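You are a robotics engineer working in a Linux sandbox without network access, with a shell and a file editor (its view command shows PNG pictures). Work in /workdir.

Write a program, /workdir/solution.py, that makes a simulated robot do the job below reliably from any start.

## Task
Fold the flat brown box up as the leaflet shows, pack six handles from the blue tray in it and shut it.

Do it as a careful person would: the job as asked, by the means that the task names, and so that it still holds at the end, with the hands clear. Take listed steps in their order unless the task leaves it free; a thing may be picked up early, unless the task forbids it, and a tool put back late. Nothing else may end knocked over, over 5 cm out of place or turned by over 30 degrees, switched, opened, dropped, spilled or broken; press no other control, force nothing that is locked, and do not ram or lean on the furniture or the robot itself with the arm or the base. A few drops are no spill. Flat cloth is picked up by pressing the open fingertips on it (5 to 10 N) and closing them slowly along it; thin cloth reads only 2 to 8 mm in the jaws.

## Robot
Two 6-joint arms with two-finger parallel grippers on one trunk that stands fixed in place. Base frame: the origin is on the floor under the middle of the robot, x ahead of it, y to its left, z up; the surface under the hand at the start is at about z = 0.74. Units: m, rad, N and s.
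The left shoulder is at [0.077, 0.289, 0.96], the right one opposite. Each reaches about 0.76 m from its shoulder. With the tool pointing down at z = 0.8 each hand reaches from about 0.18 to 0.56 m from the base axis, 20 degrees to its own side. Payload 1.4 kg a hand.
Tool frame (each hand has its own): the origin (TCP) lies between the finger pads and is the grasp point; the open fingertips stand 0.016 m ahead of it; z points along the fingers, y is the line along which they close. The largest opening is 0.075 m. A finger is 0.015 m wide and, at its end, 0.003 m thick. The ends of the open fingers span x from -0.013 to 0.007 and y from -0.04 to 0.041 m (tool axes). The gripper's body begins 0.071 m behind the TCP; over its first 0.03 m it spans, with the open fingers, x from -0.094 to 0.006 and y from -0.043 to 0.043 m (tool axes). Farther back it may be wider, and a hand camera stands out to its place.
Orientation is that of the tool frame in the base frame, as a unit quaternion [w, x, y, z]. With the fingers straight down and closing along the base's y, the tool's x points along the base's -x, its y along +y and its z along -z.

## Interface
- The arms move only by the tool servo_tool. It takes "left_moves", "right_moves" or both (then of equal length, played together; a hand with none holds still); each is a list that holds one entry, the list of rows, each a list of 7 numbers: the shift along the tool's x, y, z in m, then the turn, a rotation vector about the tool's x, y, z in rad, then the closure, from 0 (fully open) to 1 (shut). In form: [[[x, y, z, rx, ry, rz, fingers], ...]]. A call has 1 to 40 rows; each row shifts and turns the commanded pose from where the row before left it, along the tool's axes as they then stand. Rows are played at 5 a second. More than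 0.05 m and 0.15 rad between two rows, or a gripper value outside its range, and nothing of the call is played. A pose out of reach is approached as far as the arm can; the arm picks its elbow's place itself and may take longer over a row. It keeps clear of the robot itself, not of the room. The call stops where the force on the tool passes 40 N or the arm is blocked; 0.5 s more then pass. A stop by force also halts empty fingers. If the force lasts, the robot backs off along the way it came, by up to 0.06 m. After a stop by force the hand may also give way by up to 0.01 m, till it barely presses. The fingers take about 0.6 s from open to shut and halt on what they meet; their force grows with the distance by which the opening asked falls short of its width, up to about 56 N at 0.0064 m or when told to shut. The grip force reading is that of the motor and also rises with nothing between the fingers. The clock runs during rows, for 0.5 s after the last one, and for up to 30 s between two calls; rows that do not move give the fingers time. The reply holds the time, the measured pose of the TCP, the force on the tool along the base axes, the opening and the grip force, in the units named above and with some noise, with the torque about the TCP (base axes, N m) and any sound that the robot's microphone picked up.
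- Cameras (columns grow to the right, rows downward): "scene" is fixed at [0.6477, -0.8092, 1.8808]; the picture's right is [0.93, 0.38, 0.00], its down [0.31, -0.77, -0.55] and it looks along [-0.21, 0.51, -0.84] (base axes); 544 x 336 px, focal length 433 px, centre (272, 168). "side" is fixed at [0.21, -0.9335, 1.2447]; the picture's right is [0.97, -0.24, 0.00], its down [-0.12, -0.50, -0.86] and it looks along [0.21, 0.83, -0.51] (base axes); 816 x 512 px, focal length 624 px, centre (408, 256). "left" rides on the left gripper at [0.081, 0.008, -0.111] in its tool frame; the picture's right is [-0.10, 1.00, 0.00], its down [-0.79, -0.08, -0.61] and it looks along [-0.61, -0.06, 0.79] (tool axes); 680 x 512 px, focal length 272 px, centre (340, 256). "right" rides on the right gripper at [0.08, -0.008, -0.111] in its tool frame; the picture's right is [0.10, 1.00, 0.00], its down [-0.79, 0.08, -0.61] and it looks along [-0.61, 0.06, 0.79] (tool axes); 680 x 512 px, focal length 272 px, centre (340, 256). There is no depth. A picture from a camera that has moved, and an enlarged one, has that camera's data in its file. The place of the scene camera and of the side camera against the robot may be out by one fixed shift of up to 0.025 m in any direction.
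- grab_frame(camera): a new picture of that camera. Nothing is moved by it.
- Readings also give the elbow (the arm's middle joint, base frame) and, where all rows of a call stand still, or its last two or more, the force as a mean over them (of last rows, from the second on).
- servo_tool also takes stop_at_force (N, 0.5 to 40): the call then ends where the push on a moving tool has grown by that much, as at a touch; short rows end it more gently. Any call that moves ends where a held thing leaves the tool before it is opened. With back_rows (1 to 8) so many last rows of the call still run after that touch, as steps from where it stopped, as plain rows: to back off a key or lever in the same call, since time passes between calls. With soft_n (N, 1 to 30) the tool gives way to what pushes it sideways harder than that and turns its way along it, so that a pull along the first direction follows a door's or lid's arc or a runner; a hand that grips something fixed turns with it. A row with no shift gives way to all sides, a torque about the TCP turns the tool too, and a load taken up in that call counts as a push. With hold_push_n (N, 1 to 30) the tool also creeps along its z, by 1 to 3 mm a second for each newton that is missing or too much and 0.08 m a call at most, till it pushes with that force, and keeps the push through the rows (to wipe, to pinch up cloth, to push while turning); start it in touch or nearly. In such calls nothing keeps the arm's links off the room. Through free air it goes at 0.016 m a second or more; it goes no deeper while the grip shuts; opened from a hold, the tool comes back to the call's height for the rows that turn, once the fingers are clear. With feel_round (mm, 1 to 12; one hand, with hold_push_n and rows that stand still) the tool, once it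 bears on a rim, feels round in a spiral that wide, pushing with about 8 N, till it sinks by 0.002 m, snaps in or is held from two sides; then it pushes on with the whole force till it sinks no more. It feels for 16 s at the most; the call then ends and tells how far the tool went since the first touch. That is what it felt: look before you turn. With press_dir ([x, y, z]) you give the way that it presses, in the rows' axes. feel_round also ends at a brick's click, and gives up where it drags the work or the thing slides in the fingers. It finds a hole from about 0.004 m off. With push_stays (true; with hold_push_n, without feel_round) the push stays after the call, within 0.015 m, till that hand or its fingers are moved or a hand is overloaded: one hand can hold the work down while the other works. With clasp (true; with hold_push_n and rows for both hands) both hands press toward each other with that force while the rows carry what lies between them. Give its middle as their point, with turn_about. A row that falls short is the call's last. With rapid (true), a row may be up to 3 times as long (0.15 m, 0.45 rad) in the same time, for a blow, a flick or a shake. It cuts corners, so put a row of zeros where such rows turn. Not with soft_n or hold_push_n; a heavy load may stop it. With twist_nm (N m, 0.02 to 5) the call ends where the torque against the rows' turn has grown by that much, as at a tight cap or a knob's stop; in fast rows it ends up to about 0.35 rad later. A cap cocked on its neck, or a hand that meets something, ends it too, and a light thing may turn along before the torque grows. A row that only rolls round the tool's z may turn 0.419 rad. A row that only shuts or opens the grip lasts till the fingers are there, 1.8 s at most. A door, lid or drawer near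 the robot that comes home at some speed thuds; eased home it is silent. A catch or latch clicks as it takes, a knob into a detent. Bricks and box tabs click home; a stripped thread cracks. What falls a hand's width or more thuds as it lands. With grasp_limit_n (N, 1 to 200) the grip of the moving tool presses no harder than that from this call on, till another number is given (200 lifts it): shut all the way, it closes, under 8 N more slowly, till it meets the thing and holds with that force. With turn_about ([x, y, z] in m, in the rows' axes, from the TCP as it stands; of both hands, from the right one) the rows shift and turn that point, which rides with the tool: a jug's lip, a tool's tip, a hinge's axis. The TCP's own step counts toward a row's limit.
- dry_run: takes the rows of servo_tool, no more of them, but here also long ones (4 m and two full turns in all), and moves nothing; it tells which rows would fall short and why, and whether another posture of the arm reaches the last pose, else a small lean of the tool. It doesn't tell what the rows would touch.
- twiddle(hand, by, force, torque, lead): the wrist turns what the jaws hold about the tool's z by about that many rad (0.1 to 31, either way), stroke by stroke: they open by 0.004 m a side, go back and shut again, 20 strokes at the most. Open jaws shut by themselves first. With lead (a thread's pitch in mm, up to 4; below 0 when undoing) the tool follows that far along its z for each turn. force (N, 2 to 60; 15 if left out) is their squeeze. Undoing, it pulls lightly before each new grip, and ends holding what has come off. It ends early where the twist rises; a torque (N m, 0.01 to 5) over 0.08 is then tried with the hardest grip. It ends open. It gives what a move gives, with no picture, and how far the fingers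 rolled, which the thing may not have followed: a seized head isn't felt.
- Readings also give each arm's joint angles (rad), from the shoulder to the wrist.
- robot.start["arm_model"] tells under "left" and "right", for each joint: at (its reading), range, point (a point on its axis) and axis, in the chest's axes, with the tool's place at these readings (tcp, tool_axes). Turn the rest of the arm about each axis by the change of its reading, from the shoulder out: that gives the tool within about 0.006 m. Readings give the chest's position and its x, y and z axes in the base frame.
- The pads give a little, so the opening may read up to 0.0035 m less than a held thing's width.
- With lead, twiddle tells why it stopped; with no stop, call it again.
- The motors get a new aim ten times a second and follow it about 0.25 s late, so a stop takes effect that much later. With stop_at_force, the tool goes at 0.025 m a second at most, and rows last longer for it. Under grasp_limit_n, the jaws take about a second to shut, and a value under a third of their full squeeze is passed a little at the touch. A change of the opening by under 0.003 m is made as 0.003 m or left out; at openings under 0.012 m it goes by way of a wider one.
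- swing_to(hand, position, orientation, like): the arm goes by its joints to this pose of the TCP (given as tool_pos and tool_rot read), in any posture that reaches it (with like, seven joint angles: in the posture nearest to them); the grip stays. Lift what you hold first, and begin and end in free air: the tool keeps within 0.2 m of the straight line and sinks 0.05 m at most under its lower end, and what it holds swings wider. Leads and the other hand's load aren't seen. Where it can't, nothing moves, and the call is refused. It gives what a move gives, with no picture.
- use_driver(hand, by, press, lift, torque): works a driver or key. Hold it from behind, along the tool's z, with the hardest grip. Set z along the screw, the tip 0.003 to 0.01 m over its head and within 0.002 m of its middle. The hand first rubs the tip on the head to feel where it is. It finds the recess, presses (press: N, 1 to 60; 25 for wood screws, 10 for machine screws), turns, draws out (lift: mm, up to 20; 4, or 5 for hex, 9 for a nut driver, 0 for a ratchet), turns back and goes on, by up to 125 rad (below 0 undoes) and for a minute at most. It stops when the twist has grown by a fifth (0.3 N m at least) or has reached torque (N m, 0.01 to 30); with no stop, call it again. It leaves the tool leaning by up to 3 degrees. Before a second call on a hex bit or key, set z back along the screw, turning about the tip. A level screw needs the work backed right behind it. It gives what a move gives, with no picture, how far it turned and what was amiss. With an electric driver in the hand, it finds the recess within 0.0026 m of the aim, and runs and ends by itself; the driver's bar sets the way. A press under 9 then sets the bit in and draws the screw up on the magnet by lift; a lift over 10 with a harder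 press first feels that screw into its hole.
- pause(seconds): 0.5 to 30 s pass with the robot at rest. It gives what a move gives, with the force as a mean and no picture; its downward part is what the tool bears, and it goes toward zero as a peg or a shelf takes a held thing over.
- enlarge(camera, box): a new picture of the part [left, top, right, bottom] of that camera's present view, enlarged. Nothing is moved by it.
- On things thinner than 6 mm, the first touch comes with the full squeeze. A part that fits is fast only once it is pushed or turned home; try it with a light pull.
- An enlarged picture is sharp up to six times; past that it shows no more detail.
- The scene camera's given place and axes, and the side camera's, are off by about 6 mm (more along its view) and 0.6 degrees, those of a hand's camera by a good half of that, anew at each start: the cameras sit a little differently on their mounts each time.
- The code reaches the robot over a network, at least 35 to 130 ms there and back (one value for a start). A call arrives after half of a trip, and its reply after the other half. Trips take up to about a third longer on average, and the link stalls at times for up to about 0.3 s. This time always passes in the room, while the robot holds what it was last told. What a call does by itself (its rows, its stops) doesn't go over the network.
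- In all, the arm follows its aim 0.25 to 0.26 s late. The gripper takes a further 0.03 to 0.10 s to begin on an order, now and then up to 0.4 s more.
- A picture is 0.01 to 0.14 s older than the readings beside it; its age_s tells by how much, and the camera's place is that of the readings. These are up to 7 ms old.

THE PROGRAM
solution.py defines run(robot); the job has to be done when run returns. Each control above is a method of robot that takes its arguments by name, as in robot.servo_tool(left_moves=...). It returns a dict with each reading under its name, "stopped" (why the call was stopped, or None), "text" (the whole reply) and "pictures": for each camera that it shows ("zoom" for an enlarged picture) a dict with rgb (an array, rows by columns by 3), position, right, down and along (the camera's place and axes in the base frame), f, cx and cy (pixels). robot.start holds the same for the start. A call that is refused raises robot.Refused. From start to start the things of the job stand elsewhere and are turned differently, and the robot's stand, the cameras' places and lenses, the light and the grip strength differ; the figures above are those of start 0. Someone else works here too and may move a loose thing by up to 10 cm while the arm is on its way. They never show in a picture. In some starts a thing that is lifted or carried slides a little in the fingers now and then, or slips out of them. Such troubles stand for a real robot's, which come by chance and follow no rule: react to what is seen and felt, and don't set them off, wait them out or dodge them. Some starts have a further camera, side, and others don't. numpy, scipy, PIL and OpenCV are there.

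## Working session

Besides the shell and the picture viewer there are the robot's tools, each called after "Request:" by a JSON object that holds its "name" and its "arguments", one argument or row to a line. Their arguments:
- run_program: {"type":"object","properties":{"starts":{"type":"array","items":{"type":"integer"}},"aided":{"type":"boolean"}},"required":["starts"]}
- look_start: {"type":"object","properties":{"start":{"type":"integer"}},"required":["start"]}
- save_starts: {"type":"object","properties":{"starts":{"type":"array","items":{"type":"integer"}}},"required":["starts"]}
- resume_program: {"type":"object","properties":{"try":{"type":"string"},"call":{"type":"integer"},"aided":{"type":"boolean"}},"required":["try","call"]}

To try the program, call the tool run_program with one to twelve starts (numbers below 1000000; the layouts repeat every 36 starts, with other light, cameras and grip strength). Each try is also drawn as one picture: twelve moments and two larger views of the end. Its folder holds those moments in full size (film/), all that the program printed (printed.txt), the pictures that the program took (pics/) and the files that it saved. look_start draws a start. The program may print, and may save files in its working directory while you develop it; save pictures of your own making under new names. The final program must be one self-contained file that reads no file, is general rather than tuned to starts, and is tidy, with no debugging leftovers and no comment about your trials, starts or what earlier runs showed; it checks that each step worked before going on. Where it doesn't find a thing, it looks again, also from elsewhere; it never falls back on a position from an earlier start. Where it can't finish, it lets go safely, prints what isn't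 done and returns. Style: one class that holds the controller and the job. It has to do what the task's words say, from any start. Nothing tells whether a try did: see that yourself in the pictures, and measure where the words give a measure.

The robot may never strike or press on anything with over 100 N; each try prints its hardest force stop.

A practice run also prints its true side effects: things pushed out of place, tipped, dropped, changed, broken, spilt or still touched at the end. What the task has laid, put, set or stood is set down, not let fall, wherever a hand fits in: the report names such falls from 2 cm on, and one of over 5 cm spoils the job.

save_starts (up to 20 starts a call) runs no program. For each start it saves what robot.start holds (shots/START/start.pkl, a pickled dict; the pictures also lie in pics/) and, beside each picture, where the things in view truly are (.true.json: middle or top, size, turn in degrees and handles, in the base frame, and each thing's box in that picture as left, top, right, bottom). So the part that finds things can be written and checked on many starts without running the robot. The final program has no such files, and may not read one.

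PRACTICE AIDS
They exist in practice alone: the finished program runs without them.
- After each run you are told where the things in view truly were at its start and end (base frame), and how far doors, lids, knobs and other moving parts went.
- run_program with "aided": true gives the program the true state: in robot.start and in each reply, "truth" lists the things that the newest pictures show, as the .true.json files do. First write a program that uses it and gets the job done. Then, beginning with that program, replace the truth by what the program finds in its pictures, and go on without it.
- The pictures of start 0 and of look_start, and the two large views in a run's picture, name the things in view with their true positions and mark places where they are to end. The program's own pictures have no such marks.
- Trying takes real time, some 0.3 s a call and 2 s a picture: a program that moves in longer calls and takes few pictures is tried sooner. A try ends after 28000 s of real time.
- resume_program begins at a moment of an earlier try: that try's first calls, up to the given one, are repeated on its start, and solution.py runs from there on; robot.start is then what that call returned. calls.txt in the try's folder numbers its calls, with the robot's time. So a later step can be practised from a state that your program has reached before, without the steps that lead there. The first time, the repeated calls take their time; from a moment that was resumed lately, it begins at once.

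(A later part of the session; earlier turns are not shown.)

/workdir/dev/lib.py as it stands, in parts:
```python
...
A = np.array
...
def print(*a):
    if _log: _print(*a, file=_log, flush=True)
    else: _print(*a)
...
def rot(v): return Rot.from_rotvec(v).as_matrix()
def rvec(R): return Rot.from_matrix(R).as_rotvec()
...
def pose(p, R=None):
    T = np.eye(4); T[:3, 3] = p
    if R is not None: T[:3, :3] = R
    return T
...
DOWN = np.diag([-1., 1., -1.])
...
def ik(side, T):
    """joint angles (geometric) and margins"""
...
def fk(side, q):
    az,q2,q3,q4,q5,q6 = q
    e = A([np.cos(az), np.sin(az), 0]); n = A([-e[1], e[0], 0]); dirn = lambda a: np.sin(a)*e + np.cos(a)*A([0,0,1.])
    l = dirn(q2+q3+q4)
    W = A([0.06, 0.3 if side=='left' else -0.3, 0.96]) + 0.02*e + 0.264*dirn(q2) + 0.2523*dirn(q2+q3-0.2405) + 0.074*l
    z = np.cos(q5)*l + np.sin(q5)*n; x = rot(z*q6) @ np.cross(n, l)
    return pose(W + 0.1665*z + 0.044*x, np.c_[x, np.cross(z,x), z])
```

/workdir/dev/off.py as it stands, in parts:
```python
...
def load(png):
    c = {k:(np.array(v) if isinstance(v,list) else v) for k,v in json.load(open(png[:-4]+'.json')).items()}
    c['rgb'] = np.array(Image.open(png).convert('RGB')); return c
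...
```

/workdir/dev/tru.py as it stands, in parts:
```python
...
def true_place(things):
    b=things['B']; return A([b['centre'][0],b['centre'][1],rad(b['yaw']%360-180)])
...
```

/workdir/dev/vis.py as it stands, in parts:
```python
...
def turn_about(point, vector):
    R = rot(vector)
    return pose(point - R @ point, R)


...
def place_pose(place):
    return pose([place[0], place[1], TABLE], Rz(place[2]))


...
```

```bash
cd /workdir; cat dev/b.sh dev/last.sh dev/off.py dev/reach.py dev/f4.py; ls runs; ls start0/pics; cat shots/12/pics/*side*.true.json | head -c 5000
```

```text
#!/bin/bash
# b.sh file... : concatenates into solution.py
cd /workdir; cat "$@" > solution.py; python3 -m py_compile solution.py
#!/bin/bash
# last.sh cols width [pattern] ; montage only of pictures newer than the resume point
cd /workdir; R=$(ls -d runs/* | tail -1); echo $R; tail -1 $R/calls.txt; cat $R/log.txt; python3 dev/mont.py ${1:-4} ${2:-450} $(ls $R/pics/${3:-*zoom}.png | tail -${4:-40})
import sys, json
sys.path.insert(0,'/workdir/dev')
__name__='lib'
for f in ('lib','vis','tru'): exec(open('/workdir/dev/%s.py'%f).read())
from PIL import Image
def load(png):
    c = {k:(np.array(v) if isinstance(v,list) else v) for k,v in json.load(open(png[:-4]+'.json')).items()}
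    c['rgb'] = np.array(Image.open(png).convert('RGB')); return c
def nominal(start, h):
    s = pickle.load(open('/workdir/shots/%s/start.pkl'%start,'rb'))
    return inv(pose(s[h+'_tool_pos'], quat2R(s[h+'_tool_rot']))) @ camera_pose(s['pictures'][h])
from lib import *
import itertools
def mm(*a): return A(a,float)/1000
TIPi = pose([0,0,-0.016])
def flapT(H,sg,al,a,w,roll,z):
    r=rad(roll); e=A([np.cos(r),0,np.sin(r)]); R=rot([0,-r,0])@rot([rad(al),0,0])@frame([0,0,-1],x=[0,sg,0])
    return H@pose((A([-a,0,z])+e*w/2)/1000,R)@TIPi
def flap(H, vs, top=35, als=(0,-12,12)):
    return [[flapT(H@pose(mm(0,v,0)),sg,al,*p) for p in ((15,75,-4,20),(15,60,top,3),(40,75,15,45),(40,25,top,3))] for v in vs for sg in (1,-1) for al in als]
def ear(k,e):
    out=[]
    for th,dz in ((10,30),(45,0),(90,30),(155,0)):
        R=Rz(rad(th)*k*e); out.append(pose(mm(k*87,e*73,24+dz)+R@mm(0,e*38,0), R@frame([0,0,-1],x=[0,k*e,0]))@TIPi)
    return [out]
def Hf(u,v,a): return pose(mm(u,v,0),Rz(rad(a)))
OPS = {'F':flap(Hf(86.5,0,0),(-45,0,45)),'N':flap(Hf(-86.5,0,180),(-45,0,45),33),'E':ear(1,1),'e':ear(-1,1),'B':ear(1,-1),'b':ear(-1,-1),
 'I':flap(Hf(0,124.7,90),(0,),45,(0,-15,15)),
 'R':[[flapT(Hf(0,76.5,90),sg,al,*p) for p in ((8,46,-42,62),(40,45,-13,46),(33,35,0,22),(8,10,0,10))] for sg in (1,-1) for al in (0,-15,15,-25,25)],
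 'W':flap(Hf(82,-205,0),(-20,20),35),'w':flap(Hf(-82,-205,180),(-20,20),33),'L':flap(Hf(0,-267,-90),(0,),40,(0,-15,15))}
if __name__=='__main__':
  for yaw in (-20,0,20):
    print('yaw',yaw, '   x=',' '.join('%-7.2f'%x for x in np.arange(0.34,0.53,0.02)))
    for y in np.arange(-0.05,-0.33,-0.04):
        row=[]
        for x in np.arange(0.34,0.53,0.02):
            B=pose([x,y,0.74],Rz(rad(yaw)))
            row.append('%-7s'%(''.join(n for n,alts in OPS.items() if not any(all(feasible('right',B@T,0.07) for T in alt) for alt in alts)) or '.'))
        print('y %.2f      '%y,' '.join(row))
def run(robot):
    d = Rig(robot); out=[]
    def shot(h, tag):
        c=d.pic(h); d.upd(); out.append(dict(h=h,tag=tag,M=d.meas(h),cmd=d.cmd[h].copy(),gap=d.last[h+'_finger_gap'],c=c,things=dict(d.things),last={k:v for k,v in d.last.items() if k not in('truth','text')}))
    d.travel('left', d.park['left'])
    s=np.sin(rad(35)); c=np.cos(rad(35))
    for p,z,x in (([0,0,90],[0,0,-1],[-1,0,0]),([0,0,90],[0,0,-1],[0,-1,0]),([0,0,90],[0,0,-1],[-.2,1,0]),([60,0,60],[s,0,-c],[0,-1,0]),([-20,0,60],[-s,0,-c],[0,-1,0]),
        ([0,60,60],[0,s,-c],[-1,0,0]),([0,60,60],[0,-s,-c],[-1,0,0]),([0,-150,90],[0,0,-1],[-1,0,0]),([0,-200,90],[0,0,-1],[0,-1,0]),([-60,-200,60],[0,0,-1],[0,-1,0]),([60,-200,60],[0,0,-1],[0,-1,0]),([0,-100,180],[.4,0,-1],[-1,0,0]),([50,100,60],[0.1,0,-1],[0,1,0])):
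        d.travel('right', d.C('right', tipT(p,z,x=x)), g=0, hold=2); shot('right','free')
    T=tipT([0,-20,2.8],[0,.3,-1],x=[-1,0,0]); T[2,3]+=0.011
    d.travel('right', d.C('right', up(T,30)), hold=2); shot('right','free')
    for F in (10,20):
        d.go('right', d.C('right', T, [0,0,-F]), hold=1); shot('right','load%d'%F)
    d.go('right', d.C('right', up(T,60)))
    d.travel('right', d.park['right'])
    for p,z,x in (([0,140,70],[0,-0.4,-1],[-1,0,0]),([-60,100,70],[0.1,-0.4,-1],[0,1,0]),([0,60,90],[.3,-0.7,-1],[0,1,0])):
        d.travel('left', d.C('left', tipT(p,z,x=x)), g=0, hold=2); shot('left','free')
    pickle.dump(out,open('shots.pkl','wb')); d.dump()
002_start0
003_start0
004_start0
005_start12
006_start12
007_start12
008_start12
009_start12
010_start14
011_start14
012_start14
013_start12
014_start12
015_start12
016_start12
017_start12
018_start12
019_start12
020_start12
021_start12
022_start12
023_start0
023_start10
024_start0
024_start10
024_start15
024_start18
024_start5
024_start7
000_left.json
000_left.png
000_right.json
000_right.png
000_scene.json
000_scene.png
000_side.json
000_side.png
{"time_s": 0.0, "things": [{"name": "flat brown box", "centre": [0.395, -0.096, 0.741], "size": [0.173, 0.153, 0.003], "yaw": -176.0, "tilt": 0, "foot_top_z": [0.74, 0.743], "box": [321, 265, 453, 377]}, {"name": "handle", "centre": [0.409, 0.228, 0.757], "size": [0.028, 0.052, 0.028], "yaw": -89.0, "tilt": 2, "foot_top_z": [0.742, 0.772]}, {"name": "flat brown box inside", "top": [0.395, -0.097, 0.743], "size": [0.146, 0.116], "yaw": -176.0}, {"name": "handle", "centre": [0.579, 0.219, 0.757], "size": [0.028, 0.052, 0.028], "yaw": -85.0, "tilt": 2, "foot_top_z": [0.742, 0.772], "box": [342, 162, 367, 184]}, {"name": "handle", "centre": [0.405, 0.156, 0.757], "size":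 [0.028, 0.052, 0.028], "yaw": -99.0, "tilt": 2, "foot_top_z": [0.742, 0.772]}, {"name": "handle", "centre": [0.49, 0.152, 0.757], "size": [0.028, 0.052, 0.028], "yaw": -88.0, "tilt": 2, "foot_top_z": [0.742, 0.772], "box": [328, 197, 355, 219]}, {"name": "handle", "centre": [0.494, 0.224, 0.757], "size": [0.028, 0.052, 0.028], "yaw": -96.0, "tilt": 2, "foot_top_z": [0.742, 0.772]}, {"name": "handle", "centre": [0.575, 0.147, 0.757], "size": [0.028, 0.052, 0.028], "yaw": -95.0, "tilt": 2, "foot_top_z": [0.742, 0.772], "box": [362, 180, 388, 202]}, {"name": "flat brown box right front ear", "centre": [0.278, 0.0, 0.741], "handles": [[0.281, 0.023, 0.741]], "moves": "turns", "axis": [1.0, 0.06, 0.0], "pivot": [0.279, -0.03, 0.741], "now": -0.0, "shut_open": [90.0, 0.0], "box": [284, 304, 320, 339]}, {"name": "flat brown box right side", "centre": [0.284, -0.103, 0.741], "moves": "turns", "axis": [-0.06, 1.0, 0.0], "pivot": [0.308, -0.101, 0.741], "now": 0.0, "shut_open": [90.0, 0.0], "box": [300, 322, 382, 396]}, {"name": "flat brown box front wall", "centre": [0.388, 0.005, 0.741], "moves": "turns", "axis": [1.0, 0.06, 0.0], "pivot": [0.39, -0.019, 0.741], "now": -0.0, "shut_open": [90.0, 0.0], "box": [302, 251, 391, 321]}, {"name": "flat brown box wall top", "centre": [0.386, 0.032, 0.741], "moves": "turns", "axis": [1.0, 0.06, 0.0], "pivot": [0.387, 0.029, 0.741], "now": -0.0, "shut_open": [90.0, 0.0], "box": [302, 250, 371, 304]}, {"name": "flat brown box inner wall", "centre": [0.385, 0.059, 0.741], "handles": [[0.384, 0.075, 0.741]], "moves": "turns", "axis": [1.0, 0.06, 0.0], "pivot": [0.386, 0.035, 0.741], "now": 0.0, "shut_open": [90.0, 0.0], "box": [292, 239, 369, 302]}, {"name": "blue tray", "centre": [0.492, 0.187, 0.746], "size": [0.16, 0.26, 0.013], "yaw": -93.0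, "tilt": 0, "foot_top_z": [0.74, 0.753], "box": [317, 158, 402, 235]}, {"name": "flat brown box right back ear", "centre": [0.291, -0.203, 0.741], "handles": [[0.296, -0.223, 0.741]], "moves": "turns", "axis": [-1.0, -0.06, 0.0], "pivot": [0.288, -0.176, 0.741], "now": 0.0, "shut_open": [90.0, 0.0], "box": [361, 376, 405, 414]}, {"name": "flat brown box back wall", "centre": [0.401, -0.196, 0.741], "moves": "turns", "axis": [-1.0, -0.06, 0.0], "pivot": [0.399, -0.172, 0.741], "now": -0.0, "shut_open": [90.0, 0.0], "box": [383, 312, 474, 396]}]}
```

View /workdir/start0/pics/000_side.png

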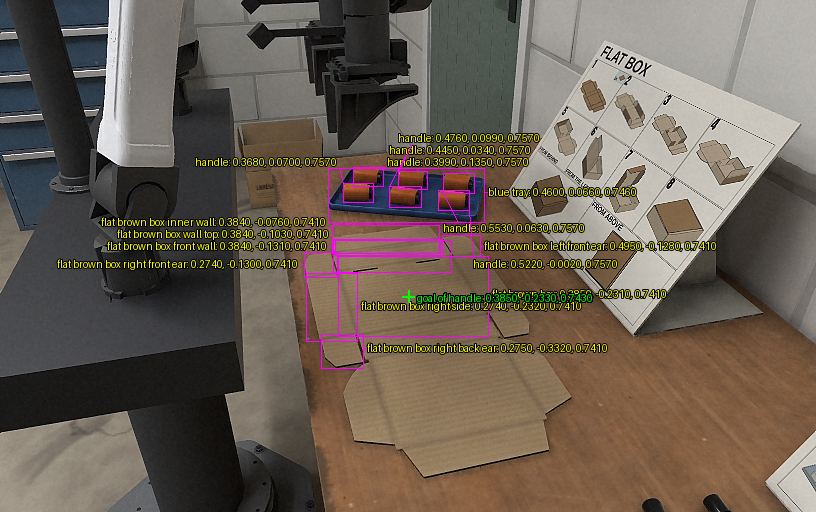

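View /workdir/start0/pics/000_scene.png

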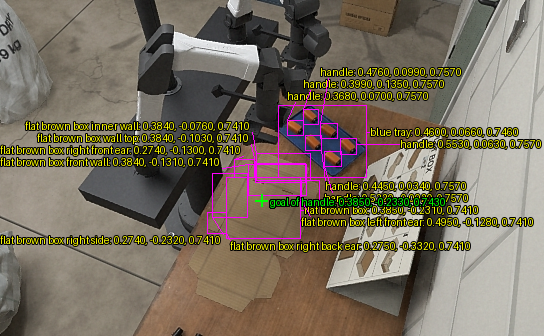

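```bash
cd /workdir; ls -la /tmp/*.pkl /tmp/*.py 2>/dev/null; python3 - <<'E'
import pickle
r=pickle.load(open('/tmp/res.pkl','rb'))
print(type(r), r.keys() if hasattr(r,'keys') else len(r))
k=list(r)[0]; print(type(r[k]), len(r[k])); print(r[k][0])
E
```

```text
-rw-r--r-- 1 agent agent   1323 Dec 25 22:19 /tmp/feas.py
-rw-r--r-- 1 agent agent   1376 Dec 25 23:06 /tmp/ff.py
-rw-r--r-- 1 agent agent   3321 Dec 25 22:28 /tmp/fing.py
-rw-r--r-- 1 agent agent   1148 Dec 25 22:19 /tmp/lay.py
-rw-r--r-- 1 agent agent 502900 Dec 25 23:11 /tmp/res.pkl
-rw-r--r-- 1 agent agent   1115 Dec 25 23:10 /tmp/t.py
<class 'dict'> dict_keys([0, 10, 18, 5, 7, 15])
<class 'list'> 19
{'h': 'right', 'tag': 'free', 'M': array([[-0.999966  ,  0.00199196,  0.00800186,  0.3863    ],
       [ 0.00200796,  0.999996  ,  0.00199196, -0.2307    ],
       [-0.00799786,  0.00200796, -0.999966  ,  0.8476    ],
       [ 0.        ,  0.        ,  0.        ,  1.        ]]), 'cmd': array([[-1.00000000e+00, -2.54409719e-16,  1.20378193e-16,
         3.85000000e-01],
       [-2.54409719e-16,  1.00000000e+00,  2.25097434e-17,
        -2.31000000e-01],
       [-1.20378193e-16,  2.25097434e-17, -1.00000000e+00,
         8.46000000e-01],
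       [ 0.00000000e+00,  0.00000000e+00,  0.00000000e+00,
         1.00000000e+00]]), 'gap': 0.0751, 'c': None, 'things': {'B': {'name': 'flat brown box', 'centre': [0.385, -0.231, 0.741], 'size': [0.173, 0.153, 0.003], 'yaw': -180.0, 'tilt': 0, 'foot_top_z': [0.74, 0.743]}, 'handle': {'name': 'handle', 'centre': [0.522, -0.002, 0.757], 'size': [0.028, 0.052, 0.028], 'yaw': 69.0, 'tilt': 2, 'foot_top_z': [0.742, 0.772]}, 'B inside': {'name': 'flat brown box inside', 'top': [0.385, -0.233, 0.743], 'size': [0.146, 0.116], 'yaw': -180.0}, 'B right front ear': {'name': 'flat brown box right front ear', 'centre': [0.274, -0.13, 0.741], 'handles': [[0.278, -0.107, 0.741]], 'moves': 'turns', 'axis': [1.0, 0.01, 0.0], 'pivot': [0.273, -0.159, 0.741], 'now': -0.0, 'shut_open': [90.0, 0.0]}, 'B front wall': {'name': 'flat brown box front wall', 'centre': [0.384, -0.131, 0.741], 'moves': 'turns', 'axis': [1.0, 0.01, 0.0], 'pivot': [0.384, -0.155, 0.741], 'now': -0.0, 'shut_open': [90.0, 0.0]}, 'B wall top': {'name': 'flat brown box wall top', 'centre': [0.384, -0.103, 0.741], 'moves': 'turns', 'axis': [1.0, 0.01, 0.0], 'pivot': [0.384, -0.107, 0.741], 'now': -0.0, 'shut_open': [90.0, 0.0]}, 'B inner wall': {'name': 'flat brown box inner wall', 'centre': [0.384, -0.076, 0.741], 'handles': [[0.384, -0.061, 0.741]], 'moves': 'turns', 'axis': [1.0, 0.01, 0.0], 'pivot': [0.384, -0.1, 0.741], 'now': 0.0, 'shut_open': [90.0, 0.0]}, 'B right side': {'name': 'flat brown box right side', 'centre': [0.274, -0.232, 0.741], 'moves': 'turns', 'axis': [-0.01, 1.0, 0.0], 'pivot': [0.298, -0.232, 0.741], 'now': 0.0, 'shut_open': [90.0, 0.0]}, 'blue tray': {'name': 'blue tray', 'centre': [0.46, 0.066, 0.746], 'size': [0.16, 0.26, 0.013], 'yaw': 65.0, 'tilt': 0, 'foot_top_z': [0.74, 0.753]}, 'B left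 front ear': {'name': 'flat brown box left front ear', 'centre': [0.495, -0.128, 0.741], 'handles': [[0.485, -0.105, 0.741]], 'moves': 'turns', 'axis': [1.0, 0.01, 0.0], 'pivot': [0.495, -0.157, 0.741], 'now': -0.0, 'shut_open': [90.0, 0.0]}, 'B right back ear': {'name': 'flat brown box right back ear', 'centre': [0.275, -0.332, 0.741], 'handles': [[0.279, -0.353, 0.741]], 'moves': 'turns', 'axis': [-1.0, -0.01, 0.0], 'pivot': [0.274, -0.305, 0.741], 'now': 0.0, 'shut_open': [90.0, 0.0]}, 'B left side': {'name': 'flat brown box left side', 'centre': [0.495, -0.231, 0.741], 'moves': 'turns', 'axis': [0.01, -1.0, 0.0], 'pivot': [0.471, -0.231, 0.741], 'now': 0.0, 'shut_open': [90.0, 0.0]}, 'B back wall': {'name': 'flat brown box back wall', 'centre': [0.386, -0.332, 0.741], 'moves': 'turns', 'axis': [-1.0, -0.01, 0.0], 'pivot': [0.385, -0.308, 0.741], 'now': -0.0, 'shut_open': [90.0, 0.0]}, 'B left back ear': {'name': 'flat brown box left back ear', 'centre': [0.496, -0.331, 0.741], 'handles': [[0.486, -0.351, 0.741]], 'moves': 'turns', 'axis': [-1.0, -0.01, 0.0], 'pivot': [0.497, -0.304, 0.741], 'now': 0.0, 'shut_open': [90.0, 0.0]}}, 'last': {'stopped': None, 'clock': 3.7, 'left_tool_pos': [0.2799, 0.25, 0.9504], 'left_tool_rot': [-0.003, -0.001, 1.0, 0.001], 'left_wrist_force': [0.3, -0.7, -0.3], 'left_mean force': [0.83, -0.15, 0.29], 'left_torque': [-0.02, -0.01, 0.03], 'left_finger_gap': 0.0751, 'left_grasp_force': 0.1, 'left_joint angles': [0.187, 0.0, 0.0, 1.944, 1.203, 1.573, 0.188], 'left_elbow': [0.079, 0.2962, 1.224], 'right_tool_pos': [0.3863, -0.2307, 0.8476], 'right_tool_rot': [0.004, 0.001, 1.0, 0.001], 'right_wrist_force': [-0.1, 0.7, 0.5], 'right_mean force': [0.34, -0.04, 0.54], 'right_torque': [0.03, 0.03, 0.01], 'right_finger_gap': 0.0751, 'right_grasp_force':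 0.0, 'right_joint angles': [0.185, 0.492, 0.0, 1.745, 0.894, 1.571, 0.185], 'right_elbow': [0.2019, -0.2728, 1.1931], "right joints allow a turn about the tool's z of": [1.92, -2.269], 'chest position': [-0.0001, -0.0001, 0.96], 'chest axes': [[1.0, 0.0, 0.0], [0.0, 1.0, 0.0], [0.0, 0.0, 1.0]], 'pictures': {}}, 'T': array([[-0.99916784, -0.02072594, -0.0351292 ,  0.38812623],
       [-0.01843993,  0.99776707, -0.06419382, -0.23377394],
       [ 0.03638123, -0.06349262, -0.99731895,  0.84671365],
       [ 0.        ,  0.        ,  0.        ,  1.        ]]), 'fit': 0.9265330433060293, 'good': 140.08670315884063, 'cover': array([[ 6.27312769e-07, -4.15337184e-07,  1.97233265e-07,
         9.15160414e-07,  3.90625314e-06,  9.80025229e-07],
       [-4.15337184e-07,  5.99568005e-07, -2.31037704e-07,
        -1.58642476e-06, -2.64924915e-06, -8.44541751e-07],
       [ 1.97233265e-07, -2.31037704e-07,  1.64516107e-07,
         4.31843066e-07,  1.51910829e-06,  2.43486606e-07],
       [ 9.15160414e-07, -1.58642476e-06,  4.31843066e-07,
         5.29553849e-06,  4.93258671e-06,  2.60055906e-06],
       [ 3.90625314e-06, -2.64924915e-06,  1.51910829e-06,
         4.93258671e-06,  2.66767214e-05,  5.48242082e-06],
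       [ 9.80025229e-07, -8.44541751e-07,  2.43486606e-07,
         2.60055906e-06,  5.48242082e-06,  3.07010325e-06]])}
```

```bash
cd /workdir; cat /tmp/ff.py; cat > /tmp/t2.py <<'E'
exec(open('/workdir/dev/off.py').read())
from scipy.optimize import least_squares
R=pickle.load(open('/tmp/res.pkl','rb'))
import sys
def run(extra):
  for s,L in R.items():
    L=[l for l in L if l['h']=='right' and l['tag']=='free' and l.get('T') is not None and l['fit']>0.8]
    B0=place_pose(true_place(L[0]['things']))
    def res(x, raw=False):
        out=[]
        Bc=turn_about(B0[:3,3],[0,0,x[8]]); Bc[:2,3]+=x[6:8]; Bc[2,3]+=x[9]
        for l in L:
            q=ik('right',l['M'])['q']
            dq=x[:6].copy()
            if extra>=2: 
                dq[1]+=x[16]*(q[1]-0.6); dq[2]+=x[17]*(q[2]-1.7); dq[3]+=x[18]*(q[3]-0.9); dq[0]+=x[19]*q[0]; dq[4]+=x[20]*q[4]; dq[5]+=x[21]*q[5]
            P=fk('right',q+dq)
            if extra>=1: P=P@pose(x[10:13],rot(x[13:16]))
            T=Bc@l['T']
            out.append(np.r_[(T[:3,3]-P[:3,3])*1000, deg(rvec(T[:3,:3]@P[:3,:3].T))])
        out=A(out)
        if raw: return out
        return np.r_[(out/[1,1,1,.3,.3,.3]).ravel(), x[:6]/0.08, x[6:9]/[.001,.001,.007], x[9]/0.001, x[10:13]/0.002, x[13:16]/0.008, x[16:]/0.02]
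    r=least_squares(res,np.zeros(22))
    o=res(r.x,True)
    print(s,len(L),'dq',np.round(deg(r.x[:6]),1),'tool',np.round(r.x[10:13]*1000,1),np.round(deg(r.x[13:16]),1),'sl',np.round(r.x[16:]*100,1),'rms',np.round(np.sqrt((o**2).mean(0)),2),'max',np.round(abs(o).max(0),1))
for e in (0,1,2): print(e); run(e)
E
python3 /tmp/t2.py
```

```text
exec(open('/workdir/dev/off.py').read())
import glob
from scipy.optimize import least_squares
def pixels(view, C, points):
    local = (A(points) - C[:3, 3]) @ C[:3, :3]
    n = local[..., :2] / np.maximum(local[..., 2:], 1e-3)
    r2 = np.minimum(np.sum(n*n,-1,keepdims=True),3)
    return n*(1+view.get('k',0)*r2) * view['f'] + [view['cx'], view['cy']]
def freefit(v, C0, B, use):
    ang={n:0. for n in HINGES}; x=np.zeros(10)
    sp=np.r_[[.02]*3,[.1]*3, np.where(use,[.1,.1,10,10],1e-6)]
    def mk(x): return dict(v,f=v['f']*(1+x[6]),k=x[7],cx=v['cx']+x[8],cy=v['cy']+x[9]), pose(C0[:3,3]+x[:3], C0[:3,:3]@rot(x[3:6]))
    for reach in (12,10,8,6,4,3,3):
        w,C=mk(x); e,_=visible_edges(w,C,B,ang); off,res=edge_response(w,e,reach)
        j=(np.minimum(res,1)+.1*res-.2*abs(off)/reach).argmax(1); rows=np.arange(len(j)); j=np.clip(j,1,len(off)-2)
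        for _ in range(3): j=np.clip(j+(res[rows,j+1]>res[rows,j])-(res[rows,j-1]>res[rows,j]),1,len(off)-2)
        ok=res[rows,j]>.5; tgt=e['uv']+off[j][:,None]*e['out']
        def r(y):
            w,C=mk(y*sp); return np.r_[np.sum((pixels(w,C,e['point'])-tgt)*e['out'],1)[ok], y*.5]
        o=least_squares(r,x/sp,loss='cauchy',f_scale=max(.7,reach/3)); x=o.x*sp
    m=o.fun[:ok.sum()]; good=np.zeros(len(ok),bool); good[ok]=abs(m)<1.2
    return x, good.sum(), len(ok), np.median(abs(m)), dict(edges=e,ok=good)
0
0 14 dq [ 1.2  0.5 -0.2  3.  -3.2 -0.5] tool [0. 0. 0.] [0. 0. 0.] sl [0. 0. 0. 0. 0. 0.] rms [1.48 2.62 1.09 0.21 0.25 0.27] max [3.3 5.1 2.3 0.5 0.6 0.6]
10 14 dq [ 0.5 -1.5  2.6 -3.7 -0.5 -0.9] tool [0. 0. 0.] [0. 0. 0.] sl [0. 0. 0. 0. 0. 0.] rms [0.95 1.37 1.41 0.5  0.3  0.23] max [2.1 2.6 3.  1.  0.5 0.5]
18 14 dq [-0.3  0.   0.6  2.4 -0.1  3.4] tool [0. 0. 0.] [0. 0. 0.] sl [0. 0. 0. 0. 0. 0.] rms [1.5  2.83 0.76 0.36 0.29 0.22] max [3.1 5.6 1.7 0.8 0.6 0.4]
5 13 dq [-0.1 -0.7  1.7 -2.   0.3 -0.3] tool [0. 0. 0.] [0. 0. 0.] sl [0. 0. 0. 0. 0. 0.] rms [0.65 1.63 0.97 0.2  0.24 0.15] max [1.4 3.6 2.1 0.5 0.4 0.3]
7 14 dq [-0.2 -0.8  1.7 -1.5  0.5 -1.9] tool [0. 0. 0.] [0. 0. 0.] sl [0. 0. 0. 0. 0. 0.] rms [0.9  1.6  0.9  0.47 0.26 0.19] max [1.8 3.7 2.3 0.9 0.5 0.4]
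15 14 dq [-0.3 -0.2  1.  -0.1  0.  -1.8] tool [0. 0. 0.] [0. 0. 0.] sl [0. 0. 0. 0. 0. 0.] rms [0.88 2.3  0.92 0.43 0.23 0.17] max [1.4 4.3 2.2 0.9 0.5 0.3]
1
0 14 dq [ 1.2  0.5 -0.2  3.1 -3.1 -0.5] tool [-1.6 -0.7  0.1] [0.2 0.1 0. ] sl [0. 0. 0. 0. 0. 0.] rms [1.52 2.37 1.14 0.21 0.16 0.27] max [3.8 3.9 2.8 0.4 0.4 0.6]
10 14 dq [ 0.5 -1.4  2.5 -3.7 -0.5 -0.8] tool [-1.2 -0.1 -0.9] [ 0.2 -0.2 -0. ] sl [0. 0. 0. 0. 0. 0.] rms [1.02 0.77 1.3  0.45 0.25 0.27] max [2.  1.6 2.9 0.9 0.4 0.5]
18 14 dq [-0.3  0.1  0.5  2.5 -0.1  3.4] tool [-2.  -0.4 -0.4] [ 0.2 -0.2  0.1] sl [0. 0. 0. 0. 0. 0.] rms [1.52 2.46 0.89 0.28 0.19 0.27] max [3.6 4.  2.4 0.6 0.4 0.6]
5 13 dq [-0.1 -0.7  1.7 -2.   0.3 -0.3] tool [-1.2 -0.2 -0.3] [ 0.  -0.1  0. ] sl [0. 0. 0. 0. 0. 0.] rms [0.67 1.28 0.93 0.19 0.23 0.16] max [1.7 2.6 2.2 0.4 0.4 0.3]
7 14 dq [-0.2 -0.7  1.6 -1.5  0.5 -1.9] tool [-1.2 -0.4 -1. ] [ 0.2 -0.2 -0. ] sl [0. 0. 0. 0. 0. 0.] rms [0.93 1.21 0.82 0.4  0.22 0.22] max [2.  2.8 2.3 0.7 0.4 0.5]
15 14 dq [-0.3 -0.   1.  -0.1  0.1 -1.7] tool [-1.6 -0.3 -1.1] [ 0.2 -0.1 -0. ] sl [0. 0. 0. 0. 0. 0.] rms [0.9  1.89 0.87 0.38 0.19 0.19] max [1.7 3.1 2.1 0.8 0.4 0.4]
2
0 14 dq [ 1.5  2.  -2.1  3.3 -3.1 -0.6] tool [-1.1 -0.6 -1.9] [ 0.2 -0.   0. ] sl [-2.4  0.5  0.3 -3.6  0.4 -0.3] rms [1.04 1.27 1.02 0.2  0.3  0.54] max [2.6 2.5 2.4 0.4 0.4 1.3]
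10 14 dq [ 0.5 -2.   2.8 -3.4 -0.5 -0.9] tool [-1.3  0.1  0.2] [ 0.1 -0.2 -0. ] sl [ 0.7 -1.1 -1.4 -0.1 -0.5 -0.1] rms [0.71 0.66 0.8  0.46 0.27 0.26] max [1.3 1.2 1.8 0.9 0.6 0.4]
18 14 dq [-0.   1.6 -1.4  2.7 -0.1  3.3] tool [-1.4 -0.3 -2.9] [ 0.2 -0.3  0. ] sl [-2.4  0.3  0.5 -3.9  1.  -0.4] rms [0.94 1.16 0.84 0.28 0.24 0.56] max [2.5 2.3 2.1 0.6 0.5 1.3]
5 13 dq [ 0.1 -0.9  1.6 -1.8  0.3 -0.3] tool [-1.2 -0.1 -0.2] [-0.  -0.1  0. ] sl [ 0.2 -0.8 -1.  -1.  -0.3 -0. ] rms [0.49 0.72 0.51 0.17 0.2  0.19] max [1.1 1.3 0.9 0.3 0.4 0.5]
7 14 dq [ 0.  -0.4  1.1 -1.2  0.5 -1.9] tool [-1.  -0.3 -1.6] [ 0.2 -0.2 -0. ] sl [-0.2 -0.8 -1.  -1.4  0.3 -0.1] rms [0.62 0.72 0.63 0.39 0.2  0.25] max [0.9 1.7 1.4 0.7 0.3 0.5]
15 14 dq [ 0.2  0.5  0.1  0.3  0.1 -1.8] tool [-1.3 -0.2 -1.8] [ 0.2 -0.2 -0. ] sl [-0.3 -0.5 -1.  -2.4  0.3 -0.2] rms [0.55 0.8  0.78 0.37 0.17 0.27] max [0.9 1.6 1.4 0.7 0.4 0.6]
```

```bash
cd /workdir; cat > /tmp/t3.py <<'E'
exec(open('/workdir/dev/off.py').read())
R=pickle.load(open('/tmp/res.pkl','rb'))
for s in (0,18,10):
    L=[l for l in R[s] if l['h']=='right' and l.get('T') is not None]
    prev=ik('right',pose([0.308,-0.13,0.95],DOWN))['q']
    print(s)
    for l in L:
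        k=ik('right',l['M']); q=k['q']; T=l['T']@pose([0.0013,0.0003,0.0005])
        dq=ik('right',T)['q']-q; qc=ik('right',l['cmd'])['q']
        print(l['tag'][:6].ljust(6),'%.2f'%l['fit'],'q',np.round(q,2),'mv',''.join('+' if a>0.01 else '-' if a<-0.01 else '0' for a in q-prev),'dq',np.round(deg(dq),1),'m-c',np.round(deg(q-qc),1))
        prev=q
E
python3 /tmp/t3.py
```

```text
0
free   0.93 q [0.18 0.49 1.74 0.9  0.   0.19] mv -++-0- dq [ 1.1  3.  -3.8  3.9 -3.2 -0. ] m-c [-0.  -0.3 -0.  -0.2  0.   0.1]
free   0.91 q [ 0.33  0.39  1.91  0.85  0.   -1.23] mv +-+-0- dq [ 0.3  3.1 -3.8  4.  -3.1 -0.5] m-c [-0.2  0.   0.1  0.   0.1  0.1]
free   0.87 q [ 0.08  0.36  1.95  0.83 -0.    1.45] mv --+-0+ dq [ 1.9  3.2 -3.9  4.2 -2.9  0.5] m-c [ 0.   0.2 -0.1  0.1 -0.  -0.1]
free   0.98 q [ 0.38  0.33  2.38 -0.14 -0.22 -1.25] mv +-+--- dq [ 0.5  2.7 -3.   3.5 -3.5 -0.2] m-c [-0.  -0.1 -0.3  0.5 -0.1  0.1]
free   0.98 q [ 0.27  0.95  1.27  1.47  0.15 -1.34] mv -+-++- dq [ 1.1  4.  -7.1  6.1 -3.5 -0.4] m-c [ 0.2 -0.4  0.1 -2.3 -0.4  0.3]
free   0.96 q [0.07 0.6  1.87 0.63 0.61 0.07] mv --+-++ dq [ 1.5  2.9 -4.1  4.4 -3.4  0.4] m-c [ 0.   0.6 -0.5  0.4 -0.2 -0.4]
free   0.89 q [ 0.56  0.92  1.29  1.28 -0.5   0.66] mv ++-+-+ dq [-0.1  3.7 -6.3  5.6 -3.3 -0.9] m-c [-0.1 -0.4  0.   0.   0.1 -0.1]
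free   0.95 q [-0.21  0.51  1.73  0.9  -0.01 -0.21] mv --+-+- dq [ 2.2  2.8 -3.1  3.9 -3.2  1.4] m-c [ 0.1  0.3 -0.1 -0.1 -0.5  0.3]
free   0.84 q [-0.26  0.37  1.94  0.84  0.   -1.83] mv --+-0- dq [ 2.7  2.6 -2.5  3.2 -2.9  1.6] m-c [ 0.   0.4 -0.3  0.   0.1  0.1]
free   0.92 q [-0.32  0.25  2.25  0.65  0.   -1.89] mv --+-0- dq [ 2.9  2.7 -2.3  3.  -2.5  1.8] m-c [-0.1  0.2 -0.2  0.2  0.1 -0. ]
free   0.87 q [-0.23  0.61  1.69  0.83  0.   -1.79] mv ++-+0+ dq [ 2.1  2.5 -3.1  3.9 -2.9  1.1] m-c [-0.2 -0.   0.1 -0.3  0.1 -0. ]
free   1.00 q [-0.11  0.03  1.98  0.76  0.04 -0.1 ] mv +-+-++ dq [ 2.1  3.  -1.9  2.5 -3.7  1.3] m-c [-0.1  0.5 -0.4  0.3 -0.2 -0.3]
free   0.94 q [ 0.33  0.54  1.82  0.69 -0.03  1.9 ] mv ++---+ dq [ 0.6  3.5 -5.   5.4 -3.2 -0.3] m-c [-0.2 -0.2  0.1 -0.1  0.1 -0.2]
free   0.92 q [-0.01  0.58  1.86  0.71  0.28 -0.  ] mv -++++- dq [ 1.8  2.6 -3.7  4.  -3.5  0.7] m-c [ 0.1 -0.  -0.1  0.  -0.4  0.3]
load10 0.92 q [-0.01  0.65  1.89  0.6   0.25 -0.01] mv 0++--- dq [ 1.8  2.4 -3.9  4.7 -3.2  0.7] m-c [ 0.2 -2.1 -0.9  2.3  0.6  0.4]
load20 0.88 q [ 0.    0.66  1.89  0.6   0.23 -0.02] mv 0000-0 dq [ 1.9  2.2 -4.1  5.1 -3.   0.9] m-c [ 0.5 -4.1 -1.8  4.5  2.5  1. ]
18
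free   0.95 q [0.18 0.46 1.8  0.88 0.   0.12] mv -++-0- dq [-0.3  2.3 -2.7  3.2 -0.3  2.8] m-c [ 0.1 -0.1  0.2 -0.3  0.1  0. ]
free   0.96 q [ 0.32  0.35  1.96  0.83  0.   -1.3 ] mv +-+-0- dq [-1.2  2.2 -2.4  3.1 -0.2  2.2] m-c [-0.3  0.3 -0.  -0.1  0.1 -0.1]
free   0.94 q [ 0.06  0.34  1.98  0.83 -0.    1.37] mv --+00+ dq [-0.1  3.1 -3.7  4.  -0.1  2.7] m-c [ 0.1  0.2 -0.1  0.1 -0.  -0.2]
free   0.98 q [ 0.36  0.29  2.45 -0.19 -0.18 -1.31] mv +-+--- dq [-1.3  1.8 -1.5  2.4  0.4  2.2] m-c [-0.2 -0.2  0.2 -0.1 -0.1  0.2]
free   0.98 q [ 0.27  0.91  1.35  1.47  0.12 -1.39] mv -+-++- dq [-0.4  3.1 -5.4  5.2 -1.1  2.7] m-c [ 0.1 -0.4  0.2 -0.3 -0.  -0.1]
free   0.97 q [ 0.05  0.59  1.89  0.67  0.61 -0.01] mv --+-++ dq [-0.   2.5 -3.6  4.4 -0.2  2.6] m-c [-0.2  0.4 -0.3  0.2 -0.1 -0.4]
free   0.88 q [ 0.57  0.85  1.43  1.19 -0.51  0.6 ] mv ++-+-+ dq [-1.2  1.9 -2.8  3.1 -1.   2.1] m-c [-0.3 -0.3  0.3 -0.4  0.4 -0.5]
free   0.96 q [-0.23  0.51  1.73  0.91 -0.   -0.28] mv --+-+- dq [ 0.9  2.4 -3.   3.3  0.   4.1] m-c [ 0.1  0.1  0.1  0.2 -0.1  0.4]
free   0.98 q [-0.29  0.38  1.93  0.84  0.   -1.9 ] mv --+-0- dq [ 1.2  2.8 -3.   3.4  0.3  4.3] m-c [-0.1  0.4 -0.2  0.   0.3  0.2]
free   0.85 q [-0.35  0.26  2.23  0.65  0.   -1.98] mv --+-0- dq [ 1.2  2.7 -2.6  3.   0.8  4.1] m-c [-0.   0.3 -0.2 -0.1  0.2 -0.1]
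free   0.90 q [-0.24  0.61  1.68  0.84  0.   -1.86] mv ++-+0+ dq [ 0.6  2.7 -3.7  4.1  0.5  3.9] m-c [-0.3 -0.5  0.1 -0.   0.3 -0.3]
free   1.00 q [-0.14  0.02  1.99  0.76  0.07 -0.18] mv +-+-++ dq [ 0.4  2.7 -1.5  1.8 -0.1  3.7] m-c [-0.3  0.6 -0.5  0.3  0.3 -0.4]
free   0.95 q [ 0.32  0.5   1.88  0.67 -0.02  1.83] mv ++---+ dq [-0.8  2.8 -3.7  4.6 -0.4  2.5] m-c [-0.5 -0.2 -0.2  0.4  0.3 -0.7]
free   0.95 q [-0.02  0.57  1.87  0.72  0.29 -0.08] mv -+0++- dq [ 0.2  2.2 -3.   3.4 -0.1  3.2] m-c [ 0.  -0.2  0.2 -0.1 -0.1  0.2]
load10 0.96 q [-0.02  0.65  1.91  0.61  0.26 -0.09] mv 0++--- dq [ 0.1  2.2 -3.8  4.7 -0.1  3.2] m-c [ 0.1 -2.  -0.4  2.   0.9  0.4]
load20 0.96 q [-0.02  0.65  1.9   0.61  0.25 -0.09] mv 0000-0 dq [ 0.4  1.8 -3.6  4.8  0.1  3.4] m-c [ 0.1 -3.7 -1.7  4.9  3.   1.1]
10
free   0.97 q [ 0.15  0.55  1.66  0.93 -0.    0.31] mv -+0-0- dq [ 0.9 -2.6  4.1 -4.5 -0.9  0.1] m-c [-0.1 -0.8  0.9 -0.3 -0.1  0. ]
free   0.81 q [ 0.3   0.49  1.77  0.89  0.   -1.1 ] mv +-+-0- dq [ 1.  -2.2  2.9 -3.2 -1.2  0.7] m-c [-0.1  0.5 -0.4  0.3  0.1  0.4]
free   0.89 q [ 0.07  0.41  1.89  0.85 -0.    1.59] mv --+-0+ dq [ 0.3 -2.5  3.6 -3.9 -0.3 -0.8] m-c [ 0.3  0.2  0.2 -0.1 -0.1 -0.3]
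free   0.99 q [ 0.37  0.4   2.25 -0.07 -0.29 -1.13] mv +0+--- dq [ 0.7 -1.8  2.4 -2.6 -1.3 -0.1] m-c [ 0.1 -0.3  0.1 -0.1  0.   0.1]
free   0.83 q [ 0.23  1.01  1.14  1.53  0.2  -1.25] mv -+-++- dq [ 0.6 -2.8  4.8 -5.2 -0.6 -0.2] m-c [ 0.4 -2.   2.5 -2.7 -1.   0.2]
free   0.97 q [0.05 0.6  1.87 0.51 0.58 0.24] mv --+-++ dq [ 0.6 -2.4  4.  -4.9 -0.9 -0. ] m-c [ 0.5 -0.5  1.1 -1.8 -0.7 -0.5]
free   0.94 q [ 0.5   1.06  1.02  1.43 -0.49  0.75] mv ++-+-+ dq [ 0.7 -2.2  4.4 -4.5 -0.6  0.5] m-c [ 0.3 -2.3  3.5 -3.1 -1.   0.1]
free   0.98 q [-0.24  0.48  1.78  0.85 -0.01 -0.08] mv --+-+- dq [ 0.4 -2.8  4.1 -4.1 -0.3 -0.1] m-c [-0.1 -1.2  1.8 -2.7 -0.4 -0.2]
free   0.91 q [-0.26  0.33  2.    0.78  0.   -1.68] mv --+-0- dq [ 0.3 -2.8  3.8 -3.7  0.1 -0.4] m-c [ 0.2 -1.2  2.  -2.8  0.1 -0.4]
free   0.84 q [-0.29  0.22  2.31  0.58  0.   -1.71] mv --+-0- dq [-0.  -2.8  3.4 -3.4  0.6 -0.9] m-c [-0.  -0.3  1.6 -3.2  0.1 -0.6]
free   0.86 q [-0.25  0.57  1.74  0.79  0.   -1.68] mv ++-+0+ dq [-0.3 -3.1  4.7 -4.4  0.4 -0.7] m-c [-0.2 -1.7  2.  -2.5  0.1 -0.9]
free   0.99 q [-0.09 -0.    2.02  0.71 -0.02  0.05] mv +-+--+ dq [ 0.5 -2.9  3.1 -3.  -0.9  0.1] m-c [-0.1 -2.   2.4 -2.5  0.2 -0.7]
free   0.91 q [ 0.3   0.59  1.73  0.7  -0.06  2.02] mv ++---+ dq [ 0.6 -1.6  2.3 -2.8 -1.1 -0. ] m-c [ 0.3 -1.7  2.8 -3.  -1.  -0.2]
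free   0.98 q [-0.02  0.58  1.85  0.63  0.28  0.13] mv --+-+- dq [ 0.6 -2.4  3.9 -4.5 -0.7 -0.2] m-c [ 0.2 -1.1  1.4 -2.4 -0.4 -0.3]
load10 0.98 q [-0.03  0.65  1.88  0.55  0.24  0.12] mv 0++--0 dq [ 0.7 -3.   4.7 -5.  -0.8  0.5] m-c [ 0.  -3.1  0.1  0.4  0.5 -0.1]
load20 0.95 q [-0.03  0.65  1.88  0.55  0.23  0.12] mv 000000 dq [ 0.7 -2.9  4.3 -4.7 -0.5  0.4] m-c [-0.  -5.3 -0.9  2.2  3.4  0.7]
```

```bash
cd /workdir; cat > /tmp/t2.py <<'E'
exec(open('/workdir/dev/off.py').read())
from scipy.optimize import least_squares
R=pickle.load(open('/tmp/res.pkl','rb'))
def run(name, sp):
  print(name)
  for s,L in R.items():
    L=[l for l in L if l['h']=='right' and l['tag']=='free' and l.get('T') is not None and l['fit']>0.8]
    B0=place_pose(true_place(L[0]['things']))
    Q=[ik('right',l['M'])['q'] for l in L]
    def res(y, raw=False):
        x=y*sp
        out=[]
        Bc=turn_about(B0[:3,3],x[9:12]); Bc[:3,3]+=x[6:9]
        for l,q in zip(L,Q):
            P=fk('right',q+x[:6])@pose(x[12:15],rot(x[15:18]))
            P[:3,:3]=rot(x[18:21])@P[:3,:3]
            T=Bc@l['T']
            out.append(np.r_[(T[:3,3]-P[:3,3])*1000, deg(rvec(T[:3,:3]@P[:3,:3].T))])
        out=A(out)
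        if raw: return out
        return np.r_[(out/[1,1,1,.3,.3,.3]).ravel(), y]
    r=least_squares(res,np.zeros(21)); x=r.x*sp
    o=res(r.x,True)
    print(s,'dq',np.round(deg(x[:6]),1),'B',np.round(x[6:9]*1000),np.round(deg(x[9:12]),1),'tool',np.round(x[12:15]*1000,1),np.round(deg(x[15:18]),1),np.round(deg(x[18:21]),1),'rms',np.round(np.sqrt((o**2).mean(0)),2))
e=1e-6
run('dq+xy', np.r_[[.08]*6,.03,.03,e,e,e,.02,[.002]*3,[.008]*3,[e]*3])
run('dq+xyz', np.r_[[.08]*6,.03,.03,.03,e,e,.02,[.002]*3,[.008]*3,[e]*3])
run('dq+6', np.r_[[.08]*6,.03,.03,.03,.05,.05,.02,[.002]*3,[.008]*3,[e]*3])
run('baserot', np.r_[[e]*6,.03,.03,.03,e,e,.02,[.002]*3,[.008]*3,[.08]*3])
run('baserot+dq', np.r_[[.08]*6,e,e,e,e,e,.02,[.002]*3,[.008]*3,[.08]*3])
E
python3 /tmp/t2.py
```

```text
dq+xy
0 dq [ 0.5 -0.7  2.2  1.9 -3.1 -0.5] B [-20.  -8.   0.] [-0.  0.  0.] tool [-0.6 -0.7 -0.7] [0.2 0.  0. ] [ 0. -0.  0.] rms [0.84 0.85 0.71 0.2  0.17 0.27]
10 dq [-0.3 -1.1  1.8 -3.3 -0.5 -0.9] B [ 6. -4. -0.] [0.  0.  0.1] tool [-1.5 -0.1 -0.9] [ 0.2 -0.2 -0. ] [-0. -0.  0.] rms [0.8  1.06 1.09 0.45 0.25 0.26]
18 dq [ 0.3 -1.1  2.9  1.4 -0.1  3.4] B [-21.   1.   0.] [-0.   0.  -0.1] tool [-1.  -0.3 -1.4] [ 0.2 -0.2  0. ] [ 0. -0.  0.] rms [0.94 0.7  0.77 0.27 0.2  0.27]
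5 dq [-0.  -0.8  1.7 -1.9  0.3 -0.2] B [-0.  0. -0.] [ 0.  0. -0.] tool [-1.2 -0.2 -0.4] [ 0.  -0.1  0. ] [-0. -0. -0.] rms [0.66 1.28 0.99 0.19 0.23 0.16]
7 dq [-0.2 -1.   2.1 -1.6  0.5 -1.8] B [-4. -1. -0.] [0. 0. 0.] tool [-1.  -0.4 -1.1] [ 0.2 -0.2 -0. ] [ 0. -0.  0.] rms [0.92 0.97 0.99 0.39 0.23 0.22]
15 dq [-0.4 -0.6  1.8 -0.3  0.1 -1.7] B [-7. -3. -0.] [0. 0. 0.] tool [-1.3 -0.3 -1.1] [ 0.2 -0.2 -0. ] [-0. -0. -0.] rms [0.81 1.48 1.16 0.38 0.21 0.2 ]
dq+xyz
0 dq [ 0.5 -0.9  2.   2.2 -3.1 -0.5] B [-19.  -8.   2.] [-0.  0. -0.] tool [-0.7 -0.7 -1. ] [0.2 0.  0. ] [ 0. -0.  0.] rms [0.72 0.88 0.74 0.2  0.16 0.27]
10 dq [-0.3 -0.9  2.1 -3.8 -0.4 -1. ] B [ 6. -5. -3.] [0.  0.  0.1] tool [-1.4 -0.1 -0.2] [ 0.2 -0.2 -0. ] [-0. -0.  0.] rms [0.95 0.95 0.92 0.45 0.26 0.26]
18 dq [ 0.3 -1.2  2.8  1.6 -0.1  3.4] B [-21.   1.   1.] [-0.   0.  -0.1] tool [-1.1 -0.3 -1.6] [ 0.2 -0.2  0. ] [ 0. -0.  0.] rms [0.84 0.72 0.82 0.28 0.19 0.27]
5 dq [ 0.  -0.6  2.  -2.4  0.3 -0.2] B [-1.  0. -3.] [ 0.  0. -0.] tool [-1.1 -0.3  0.3] [ 0.  -0.1  0. ] [-0. -0. -0.] rms [0.78 1.22 0.83 0.19 0.23 0.16]
7 dq [-0.2 -0.8  2.3 -1.9  0.5 -1.9] B [-4. -1. -2.] [0. 0. 0.] tool [-1.  -0.4 -0.8] [ 0.2 -0.2 -0. ] [ 0. -0.  0.] rms [1.   0.93 0.91 0.39 0.23 0.22]
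15 dq [-0.4 -0.4  2.1 -0.8  0.1 -1.7] B [-7. -4. -3.] [0. 0. 0.] tool [-1.2 -0.4 -0.4] [ 0.2 -0.2  0. ] [-0. -0. -0.] rms [1.   1.39 1.   0.37 0.21 0.2 ]
dq+6
0 dq [ 0.5 -0.1  1.7  2.4 -3.3 -0.5] B [-21.  -9.  -1.] [-0.3  0.6  0. ] tool [-0.6 -0.6 -1.3] [0.2 0.1 0. ] [0. 0. 0.] rms [0.65 0.89 0.52 0.2  0.17 0.23]
10 dq [-0.3  1.1  1.4 -3.4 -0.3 -1. ] B [  1.  -5. -12.] [0.1 1.9 0.1] tool [-1.3 -0.  -1. ] [ 0.1 -0.1 -0. ] [0. 0. 0.] rms [0.71 0.7  0.7  0.25 0.23 0.25]
18 dq [ 0.3  0.2  2.2  1.9 -0.2  3.5] B [-24.   1.  -3.] [-0.2  1.2 -0.1] tool [-1.  -0.2 -2.1] [ 0.2 -0.1  0. ] [ 0.  0. -0.] rms [0.68 0.61 0.59 0.19 0.21 0.23]
5 dq [-0.   0.3  1.8 -2.2  0.6 -0.2] B [-4.  1. -8.] [ 0.2  1.  -0. ] tool [-1.1 -0.3 -0.2] [-0. -0.  0.] [-0.  0. -0.] rms [0.6  0.89 0.63 0.19 0.21 0.17]
7 dq [-0.2  1.1  1.6 -1.5  0.7 -1.9] B [ -8.  -2. -10.] [-0.2  1.7  0. ] tool [-0.9 -0.3 -1.6] [ 0.1 -0.1 -0. ] [0. 0. 0.] rms [0.78 0.72 0.54 0.24 0.21 0.22]
15 dq [-0.4  1.4  1.7 -0.5  0.6 -1.7] B [-13.  -4. -12.] [-0.   1.9  0. ] tool [-1.1 -0.4 -0.9] [ 0.1 -0.  -0. ] [ 0.  0. -0.] rms [0.73 0.77 0.62 0.23 0.18 0.19]
baserot
0 dq [-0.  0.  0.  0. -0.  0.] B [-2. -2.  1.] [-0.  -0.   1.6] tool [-1.2 -2.5  0.4] [ 0.2 -0.1  0.4] [-3.2  3.   3. ] rms [2.31 4.69 4.1  0.81 0.84 0.98]
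10 dq [ 0. -0. -0. -0. -0. -0.] B [ 1. -2.  2.] [0.  0.  0.5] tool [-1.3 -0.9 -2.4] [ 0.1 -0.  -0.7] [-0.3 -2.8  0.3] rms [0.7  0.83 2.89 0.36 0.24 0.29]
18 dq [-0.  0.  0.  0.  0.  0.] B [-0.  1.  1.] [-0.  -0.   0.1] tool [-2.1  2.2  1. ] [ 0.2 -0.3  3. ] [-0.2  3.   0.1] rms [2.09 5.75 3.68 1.05 0.31 0.32]
5 dq [ 0.  0.  0. -0.  0. -0.] B [ 0. -0.  2.] [0.  0.  0.1] tool [-1.2 -0.3 -1.2] [-0.  -0.1 -0.3] [ 0.4 -1.   0.1] rms [0.88 1.4  1.37 0.18 0.28 0.17]
7 dq [-0.  0.  0.  0.  0. -0.] B [-0. -0.  2.] [0.  0.  0.1] tool [-1.3 -1.6 -1.3] [ 0.2 -0.2 -1.4] [ 0.6 -0.5  0.3] rms [0.88 1.82 1.04 0.37 0.23 0.19]
15 dq [-0.  0.  0.  0.  0. -0.] B [-1.  1.  3.] [0.  0.  0.8] tool [-1.6 -1.5 -1.1] [ 0.1 -0.2 -1.3] [-0.3  0.7  0.7] rms [1.02 2.89 1.01 0.56 0.17 0.19]
baserot+dq
0 dq [ 1.5  1.9 -2.8  3.4 -3.1 -0.4] B [-0. -0.  0.] [-0.  -0.   1.2] tool [-2.9 -1.1  2.2] [0.2 0.  0. ] [-0.1  0.8  0.4] rms [3.38 4.91 2.9  0.33 0.15 0.28]
10 dq [ 0.6 -0.9  1.9 -2.4 -0.5 -0.9] B [ 0.  0. -0.] [0.  0.  0.8] tool [-1.  -0.1 -2.7] [ 0.1 -0.1 -0. ] [ 0.1 -1.3  0. ] rms [1.06 0.81 1.87 0.26 0.24 0.24]
18 dq [-0.3  1.9 -2.5  3.6 -0.2  3.5] B [-0. -0.  0.] [-0.  -0.  -0.9] tool [-3.4 -0.3  1.3] [ 0.2 -0.2  0. ] [ 0.1  0.1 -0.2] rms [3.37 5.05 2.47 0.31 0.19 0.24]
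5 dq [-0.2 -0.5  1.3 -1.5  0.7 -0.2] B [-0. -0. -0.] [ 0.  -0.  -0.1] tool [-1.2 -0.3 -0.9] [-0.  -0.1  0. ] [-0.3 -0.4  0.1] rms [0.6  1.24 0.96 0.15 0.2  0.17]
7 dq [-0.2  0.1  0.4 -0.5  0.5 -1.7] B [-0. -0. -0.] [ 0.  -0.   0.1] tool [-1.5 -0.6 -1.6] [ 0.2 -0.1  0. ] [ 0.1 -0.6  0.2] rms [1.07 1.64 0.81 0.32 0.19 0.21]
15 dq [-0.4  0.7 -0.3  0.3  0.5 -1.7] B [-0. -0. -0.] [ 0.  -0.   0.4] tool [-2.  -0.4 -1.6] [ 0.1 -0.1 -0. ] [-0.4 -0.1  0.3] rms [1.53 2.58 1.02 0.37 0.19 0.2 ]
```

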